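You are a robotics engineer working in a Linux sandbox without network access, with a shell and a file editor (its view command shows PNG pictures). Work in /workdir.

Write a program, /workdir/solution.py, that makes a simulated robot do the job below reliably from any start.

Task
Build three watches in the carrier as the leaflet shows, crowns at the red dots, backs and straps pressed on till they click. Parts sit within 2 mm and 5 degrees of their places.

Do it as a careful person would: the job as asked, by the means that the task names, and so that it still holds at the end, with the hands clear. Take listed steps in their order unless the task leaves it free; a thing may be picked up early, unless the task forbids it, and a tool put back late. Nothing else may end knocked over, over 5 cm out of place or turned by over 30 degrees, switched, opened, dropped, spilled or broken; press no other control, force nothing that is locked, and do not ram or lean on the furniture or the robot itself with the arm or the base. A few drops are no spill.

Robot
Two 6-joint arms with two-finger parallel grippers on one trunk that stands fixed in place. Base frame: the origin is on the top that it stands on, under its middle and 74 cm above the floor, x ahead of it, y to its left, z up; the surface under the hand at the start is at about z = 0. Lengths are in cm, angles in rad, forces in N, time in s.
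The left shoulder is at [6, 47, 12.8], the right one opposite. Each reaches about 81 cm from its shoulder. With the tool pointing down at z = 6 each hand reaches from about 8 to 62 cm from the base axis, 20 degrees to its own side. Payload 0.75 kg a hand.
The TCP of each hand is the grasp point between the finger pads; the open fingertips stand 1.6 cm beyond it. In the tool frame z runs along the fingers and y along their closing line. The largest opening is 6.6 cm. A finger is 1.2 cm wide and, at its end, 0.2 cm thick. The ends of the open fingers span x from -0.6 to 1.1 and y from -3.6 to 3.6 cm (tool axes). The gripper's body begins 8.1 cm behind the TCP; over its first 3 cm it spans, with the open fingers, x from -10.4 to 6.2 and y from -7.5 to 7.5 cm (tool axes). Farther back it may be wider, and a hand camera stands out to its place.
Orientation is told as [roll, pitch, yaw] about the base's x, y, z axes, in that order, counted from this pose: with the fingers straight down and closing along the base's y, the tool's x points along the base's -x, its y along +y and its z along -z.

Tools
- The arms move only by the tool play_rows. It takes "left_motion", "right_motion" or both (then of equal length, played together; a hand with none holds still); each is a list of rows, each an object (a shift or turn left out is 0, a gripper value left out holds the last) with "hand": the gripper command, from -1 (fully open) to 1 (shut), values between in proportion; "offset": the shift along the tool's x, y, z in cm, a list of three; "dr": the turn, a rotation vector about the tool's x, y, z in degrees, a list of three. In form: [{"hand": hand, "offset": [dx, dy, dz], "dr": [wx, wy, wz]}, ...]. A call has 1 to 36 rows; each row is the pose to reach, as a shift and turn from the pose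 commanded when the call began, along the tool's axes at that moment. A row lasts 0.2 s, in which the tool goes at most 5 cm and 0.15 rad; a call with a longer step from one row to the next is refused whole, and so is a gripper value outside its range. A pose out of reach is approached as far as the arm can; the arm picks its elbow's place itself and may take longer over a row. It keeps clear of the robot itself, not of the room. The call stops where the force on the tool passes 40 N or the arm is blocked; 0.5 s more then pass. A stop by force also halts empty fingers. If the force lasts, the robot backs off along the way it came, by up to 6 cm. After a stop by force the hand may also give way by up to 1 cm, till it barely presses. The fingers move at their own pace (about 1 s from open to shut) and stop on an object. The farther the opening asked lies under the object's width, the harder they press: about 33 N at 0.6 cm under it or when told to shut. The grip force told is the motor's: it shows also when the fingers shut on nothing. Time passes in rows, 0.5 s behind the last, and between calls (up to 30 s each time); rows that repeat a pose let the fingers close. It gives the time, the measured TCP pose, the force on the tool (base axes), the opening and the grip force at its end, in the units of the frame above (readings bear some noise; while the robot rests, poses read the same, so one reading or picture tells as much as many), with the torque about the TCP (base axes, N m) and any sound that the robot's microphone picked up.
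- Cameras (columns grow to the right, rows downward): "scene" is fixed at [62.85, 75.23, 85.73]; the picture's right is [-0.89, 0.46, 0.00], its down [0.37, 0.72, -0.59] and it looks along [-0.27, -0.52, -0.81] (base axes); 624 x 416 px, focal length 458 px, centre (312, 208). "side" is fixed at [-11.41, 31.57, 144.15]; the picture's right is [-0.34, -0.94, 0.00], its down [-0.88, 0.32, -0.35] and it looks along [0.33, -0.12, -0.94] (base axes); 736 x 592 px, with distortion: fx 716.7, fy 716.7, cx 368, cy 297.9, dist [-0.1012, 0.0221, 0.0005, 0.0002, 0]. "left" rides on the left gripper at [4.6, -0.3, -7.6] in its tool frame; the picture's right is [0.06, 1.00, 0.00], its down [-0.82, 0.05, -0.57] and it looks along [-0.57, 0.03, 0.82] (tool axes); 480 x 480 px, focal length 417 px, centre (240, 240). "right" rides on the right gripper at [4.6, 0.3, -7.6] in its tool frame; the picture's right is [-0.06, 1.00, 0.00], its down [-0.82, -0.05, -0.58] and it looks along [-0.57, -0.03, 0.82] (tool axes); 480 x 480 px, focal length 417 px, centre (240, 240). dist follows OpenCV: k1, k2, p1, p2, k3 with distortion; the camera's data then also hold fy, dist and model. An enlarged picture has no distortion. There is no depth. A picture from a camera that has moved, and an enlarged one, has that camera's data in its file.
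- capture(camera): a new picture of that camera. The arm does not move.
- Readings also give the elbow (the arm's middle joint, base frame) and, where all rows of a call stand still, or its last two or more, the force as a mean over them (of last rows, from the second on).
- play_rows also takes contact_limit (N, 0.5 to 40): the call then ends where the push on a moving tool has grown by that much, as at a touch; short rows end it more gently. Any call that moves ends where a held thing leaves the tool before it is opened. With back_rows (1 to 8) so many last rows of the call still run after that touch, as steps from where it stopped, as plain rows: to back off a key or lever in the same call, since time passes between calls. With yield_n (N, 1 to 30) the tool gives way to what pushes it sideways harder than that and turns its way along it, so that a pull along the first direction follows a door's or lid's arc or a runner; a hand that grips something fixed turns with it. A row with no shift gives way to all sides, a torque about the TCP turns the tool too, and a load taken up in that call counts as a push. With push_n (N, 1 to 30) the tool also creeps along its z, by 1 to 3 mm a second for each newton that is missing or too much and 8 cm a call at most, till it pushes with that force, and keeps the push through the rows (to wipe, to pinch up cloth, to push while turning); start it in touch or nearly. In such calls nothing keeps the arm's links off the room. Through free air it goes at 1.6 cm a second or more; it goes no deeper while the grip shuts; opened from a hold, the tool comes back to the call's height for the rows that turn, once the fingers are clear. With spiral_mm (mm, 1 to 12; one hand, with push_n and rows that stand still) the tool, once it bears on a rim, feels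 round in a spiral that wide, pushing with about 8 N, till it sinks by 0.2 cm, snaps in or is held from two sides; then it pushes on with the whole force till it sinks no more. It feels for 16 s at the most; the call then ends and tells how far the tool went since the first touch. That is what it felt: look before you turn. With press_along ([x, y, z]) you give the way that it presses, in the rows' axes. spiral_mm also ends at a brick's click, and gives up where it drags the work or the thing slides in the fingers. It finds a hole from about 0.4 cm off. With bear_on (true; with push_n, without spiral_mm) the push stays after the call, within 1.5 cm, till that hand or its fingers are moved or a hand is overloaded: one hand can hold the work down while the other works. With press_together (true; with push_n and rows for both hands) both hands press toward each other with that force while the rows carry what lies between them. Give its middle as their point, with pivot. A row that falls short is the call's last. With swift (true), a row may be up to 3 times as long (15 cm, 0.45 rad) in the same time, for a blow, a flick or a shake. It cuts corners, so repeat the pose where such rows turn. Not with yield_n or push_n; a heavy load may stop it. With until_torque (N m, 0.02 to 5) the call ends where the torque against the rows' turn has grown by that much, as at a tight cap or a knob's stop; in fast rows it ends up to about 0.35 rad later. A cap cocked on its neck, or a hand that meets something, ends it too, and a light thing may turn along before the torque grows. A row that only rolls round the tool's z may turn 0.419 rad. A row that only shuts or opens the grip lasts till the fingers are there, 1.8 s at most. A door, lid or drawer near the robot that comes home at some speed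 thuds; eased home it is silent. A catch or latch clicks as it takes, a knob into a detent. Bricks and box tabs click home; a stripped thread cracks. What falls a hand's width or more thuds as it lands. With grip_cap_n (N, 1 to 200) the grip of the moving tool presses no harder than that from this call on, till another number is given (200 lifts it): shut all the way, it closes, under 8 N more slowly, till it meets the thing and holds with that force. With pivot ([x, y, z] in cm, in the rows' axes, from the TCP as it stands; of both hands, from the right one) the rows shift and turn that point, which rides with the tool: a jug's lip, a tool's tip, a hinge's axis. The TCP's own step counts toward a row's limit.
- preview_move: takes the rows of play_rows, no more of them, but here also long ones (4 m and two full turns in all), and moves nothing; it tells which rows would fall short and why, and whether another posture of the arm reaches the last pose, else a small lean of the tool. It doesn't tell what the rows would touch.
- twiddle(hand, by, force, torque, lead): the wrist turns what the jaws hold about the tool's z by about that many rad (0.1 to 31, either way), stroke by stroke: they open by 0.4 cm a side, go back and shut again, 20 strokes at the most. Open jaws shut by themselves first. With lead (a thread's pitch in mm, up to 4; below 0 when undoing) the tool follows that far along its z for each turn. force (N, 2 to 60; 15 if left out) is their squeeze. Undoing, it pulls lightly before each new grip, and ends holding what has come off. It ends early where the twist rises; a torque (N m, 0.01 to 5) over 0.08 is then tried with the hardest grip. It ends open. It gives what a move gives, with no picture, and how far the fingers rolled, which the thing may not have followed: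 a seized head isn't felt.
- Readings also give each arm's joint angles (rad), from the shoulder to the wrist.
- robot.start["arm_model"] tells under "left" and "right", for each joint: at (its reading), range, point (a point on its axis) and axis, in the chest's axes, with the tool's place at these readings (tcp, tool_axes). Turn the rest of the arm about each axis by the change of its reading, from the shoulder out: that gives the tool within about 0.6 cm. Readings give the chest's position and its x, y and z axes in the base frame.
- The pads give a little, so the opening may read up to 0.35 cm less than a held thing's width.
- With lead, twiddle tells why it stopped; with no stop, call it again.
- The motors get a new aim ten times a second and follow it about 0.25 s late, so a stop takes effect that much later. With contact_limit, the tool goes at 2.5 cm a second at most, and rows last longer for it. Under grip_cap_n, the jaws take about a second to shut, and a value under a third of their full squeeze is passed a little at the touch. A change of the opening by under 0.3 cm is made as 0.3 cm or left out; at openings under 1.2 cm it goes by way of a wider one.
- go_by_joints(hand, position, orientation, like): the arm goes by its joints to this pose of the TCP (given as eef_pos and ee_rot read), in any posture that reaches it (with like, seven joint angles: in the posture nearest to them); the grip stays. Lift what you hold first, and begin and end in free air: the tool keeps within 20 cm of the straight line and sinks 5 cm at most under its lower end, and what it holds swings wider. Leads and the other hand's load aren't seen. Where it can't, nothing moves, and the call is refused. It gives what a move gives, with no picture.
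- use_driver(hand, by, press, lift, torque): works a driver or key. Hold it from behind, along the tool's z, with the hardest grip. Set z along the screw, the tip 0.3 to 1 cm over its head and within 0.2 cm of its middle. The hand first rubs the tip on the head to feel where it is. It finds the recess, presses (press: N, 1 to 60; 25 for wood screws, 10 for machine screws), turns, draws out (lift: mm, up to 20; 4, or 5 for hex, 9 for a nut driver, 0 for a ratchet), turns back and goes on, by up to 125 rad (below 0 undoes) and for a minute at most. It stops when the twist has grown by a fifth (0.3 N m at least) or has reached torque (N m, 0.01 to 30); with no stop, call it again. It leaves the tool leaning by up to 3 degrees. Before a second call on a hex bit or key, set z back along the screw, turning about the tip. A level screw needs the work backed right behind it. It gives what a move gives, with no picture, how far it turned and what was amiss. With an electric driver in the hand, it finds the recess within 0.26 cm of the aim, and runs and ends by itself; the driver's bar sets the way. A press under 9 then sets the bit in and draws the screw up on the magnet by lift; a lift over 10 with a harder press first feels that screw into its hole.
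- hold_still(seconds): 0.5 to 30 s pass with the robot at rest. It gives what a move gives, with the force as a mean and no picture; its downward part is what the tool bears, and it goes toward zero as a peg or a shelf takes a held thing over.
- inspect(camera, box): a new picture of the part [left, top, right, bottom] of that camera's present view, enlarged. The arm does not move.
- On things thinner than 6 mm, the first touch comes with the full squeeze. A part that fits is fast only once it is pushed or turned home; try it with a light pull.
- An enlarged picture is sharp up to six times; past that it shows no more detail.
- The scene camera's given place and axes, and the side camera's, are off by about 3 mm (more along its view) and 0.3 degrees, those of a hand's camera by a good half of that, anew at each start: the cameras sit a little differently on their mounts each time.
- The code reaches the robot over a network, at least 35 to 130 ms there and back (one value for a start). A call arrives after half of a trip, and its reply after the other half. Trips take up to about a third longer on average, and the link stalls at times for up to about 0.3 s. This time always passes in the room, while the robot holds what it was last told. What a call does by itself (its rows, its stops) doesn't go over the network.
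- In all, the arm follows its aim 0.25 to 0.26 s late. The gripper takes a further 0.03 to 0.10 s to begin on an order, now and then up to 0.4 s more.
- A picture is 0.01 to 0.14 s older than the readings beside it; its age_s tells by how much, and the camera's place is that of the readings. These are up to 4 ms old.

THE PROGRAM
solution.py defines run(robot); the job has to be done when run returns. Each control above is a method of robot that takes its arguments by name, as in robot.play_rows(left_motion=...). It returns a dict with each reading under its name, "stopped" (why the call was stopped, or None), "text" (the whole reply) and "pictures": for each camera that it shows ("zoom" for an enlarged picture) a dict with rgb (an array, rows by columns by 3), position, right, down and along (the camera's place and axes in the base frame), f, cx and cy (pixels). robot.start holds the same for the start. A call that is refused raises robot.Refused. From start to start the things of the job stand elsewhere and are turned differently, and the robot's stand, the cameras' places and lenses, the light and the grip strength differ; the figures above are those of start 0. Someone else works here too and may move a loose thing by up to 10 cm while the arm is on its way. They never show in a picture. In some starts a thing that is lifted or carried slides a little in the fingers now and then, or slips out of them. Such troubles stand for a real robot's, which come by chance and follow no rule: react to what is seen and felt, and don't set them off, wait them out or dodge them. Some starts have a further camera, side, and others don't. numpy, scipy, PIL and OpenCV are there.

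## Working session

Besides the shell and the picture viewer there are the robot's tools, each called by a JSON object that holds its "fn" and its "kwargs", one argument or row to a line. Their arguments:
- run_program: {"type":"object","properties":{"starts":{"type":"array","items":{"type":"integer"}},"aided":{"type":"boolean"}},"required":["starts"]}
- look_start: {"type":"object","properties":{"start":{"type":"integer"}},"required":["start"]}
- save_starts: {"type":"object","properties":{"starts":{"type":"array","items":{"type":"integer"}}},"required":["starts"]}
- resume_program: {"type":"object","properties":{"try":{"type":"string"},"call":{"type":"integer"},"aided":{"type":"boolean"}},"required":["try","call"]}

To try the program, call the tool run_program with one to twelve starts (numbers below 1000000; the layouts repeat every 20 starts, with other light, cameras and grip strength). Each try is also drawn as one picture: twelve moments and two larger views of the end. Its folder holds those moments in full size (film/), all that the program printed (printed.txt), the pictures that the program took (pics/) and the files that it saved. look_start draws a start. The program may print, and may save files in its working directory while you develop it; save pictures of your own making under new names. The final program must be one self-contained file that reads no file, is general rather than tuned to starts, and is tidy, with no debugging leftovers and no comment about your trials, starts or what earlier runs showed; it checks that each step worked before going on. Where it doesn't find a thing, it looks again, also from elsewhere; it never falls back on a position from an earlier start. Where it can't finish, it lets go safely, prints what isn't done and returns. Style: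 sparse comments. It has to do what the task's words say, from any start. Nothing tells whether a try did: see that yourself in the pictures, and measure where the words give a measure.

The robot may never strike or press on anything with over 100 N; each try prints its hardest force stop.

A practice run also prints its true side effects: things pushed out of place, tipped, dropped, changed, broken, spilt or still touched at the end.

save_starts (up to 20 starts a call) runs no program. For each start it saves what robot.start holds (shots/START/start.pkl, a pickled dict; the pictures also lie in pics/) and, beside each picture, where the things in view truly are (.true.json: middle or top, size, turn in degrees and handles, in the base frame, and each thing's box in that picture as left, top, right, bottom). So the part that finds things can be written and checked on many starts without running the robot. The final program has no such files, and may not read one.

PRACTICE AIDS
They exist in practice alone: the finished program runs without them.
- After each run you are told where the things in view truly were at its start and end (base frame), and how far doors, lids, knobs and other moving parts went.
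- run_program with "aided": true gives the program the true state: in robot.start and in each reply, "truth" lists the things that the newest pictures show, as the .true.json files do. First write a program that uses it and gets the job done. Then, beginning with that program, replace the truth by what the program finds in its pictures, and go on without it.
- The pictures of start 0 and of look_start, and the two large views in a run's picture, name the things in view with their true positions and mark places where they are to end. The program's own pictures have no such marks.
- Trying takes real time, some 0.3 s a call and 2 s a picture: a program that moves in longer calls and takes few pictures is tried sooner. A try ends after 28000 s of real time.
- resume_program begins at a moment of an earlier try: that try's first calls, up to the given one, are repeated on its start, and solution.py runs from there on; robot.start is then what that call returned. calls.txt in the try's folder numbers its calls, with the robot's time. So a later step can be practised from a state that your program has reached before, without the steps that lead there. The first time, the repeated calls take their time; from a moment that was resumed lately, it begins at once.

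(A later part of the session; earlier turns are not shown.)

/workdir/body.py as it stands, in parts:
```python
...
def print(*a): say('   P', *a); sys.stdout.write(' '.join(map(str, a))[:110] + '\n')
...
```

```bash
cd /workdir; cmp solution.py final_v3.py && cmp solution.py runs/071_start173/solution.py && echo "solution.py is the file that ran the last ten tries"; python -c "import solution; print(solution.run)"; grep -cE "open\(|pickle|truth|DEBUG" solution.py; cat runs/071_start*/printed.txt | cut -c1-90 | sed -E 's/row [0-9]+/row N/' | sort | uniq -c
```

```text
solution.py is the file that ran the last ten tries
<function run at 0x7f8a99c8cae0>
0
      1 the buckle strap of the pink watch did not go down into its place
      1 the carrier is not where it was
      2 the cell of the pink watch did not go down into its place
      1 the cell of the pink watch is not where it was put
      1 the cell of the white watch has slid in the fingers
      1 the left arm was stopped: stopped in row N (left hand): the held thing left the tool; the
      1 the left arm was stopped: stopped in row N (left hand): the held thing left the tool; the 
      2 the right arm was stopped: stopped in row N (right hand): the held thing left the tool; th
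     10 the three watches are built
```

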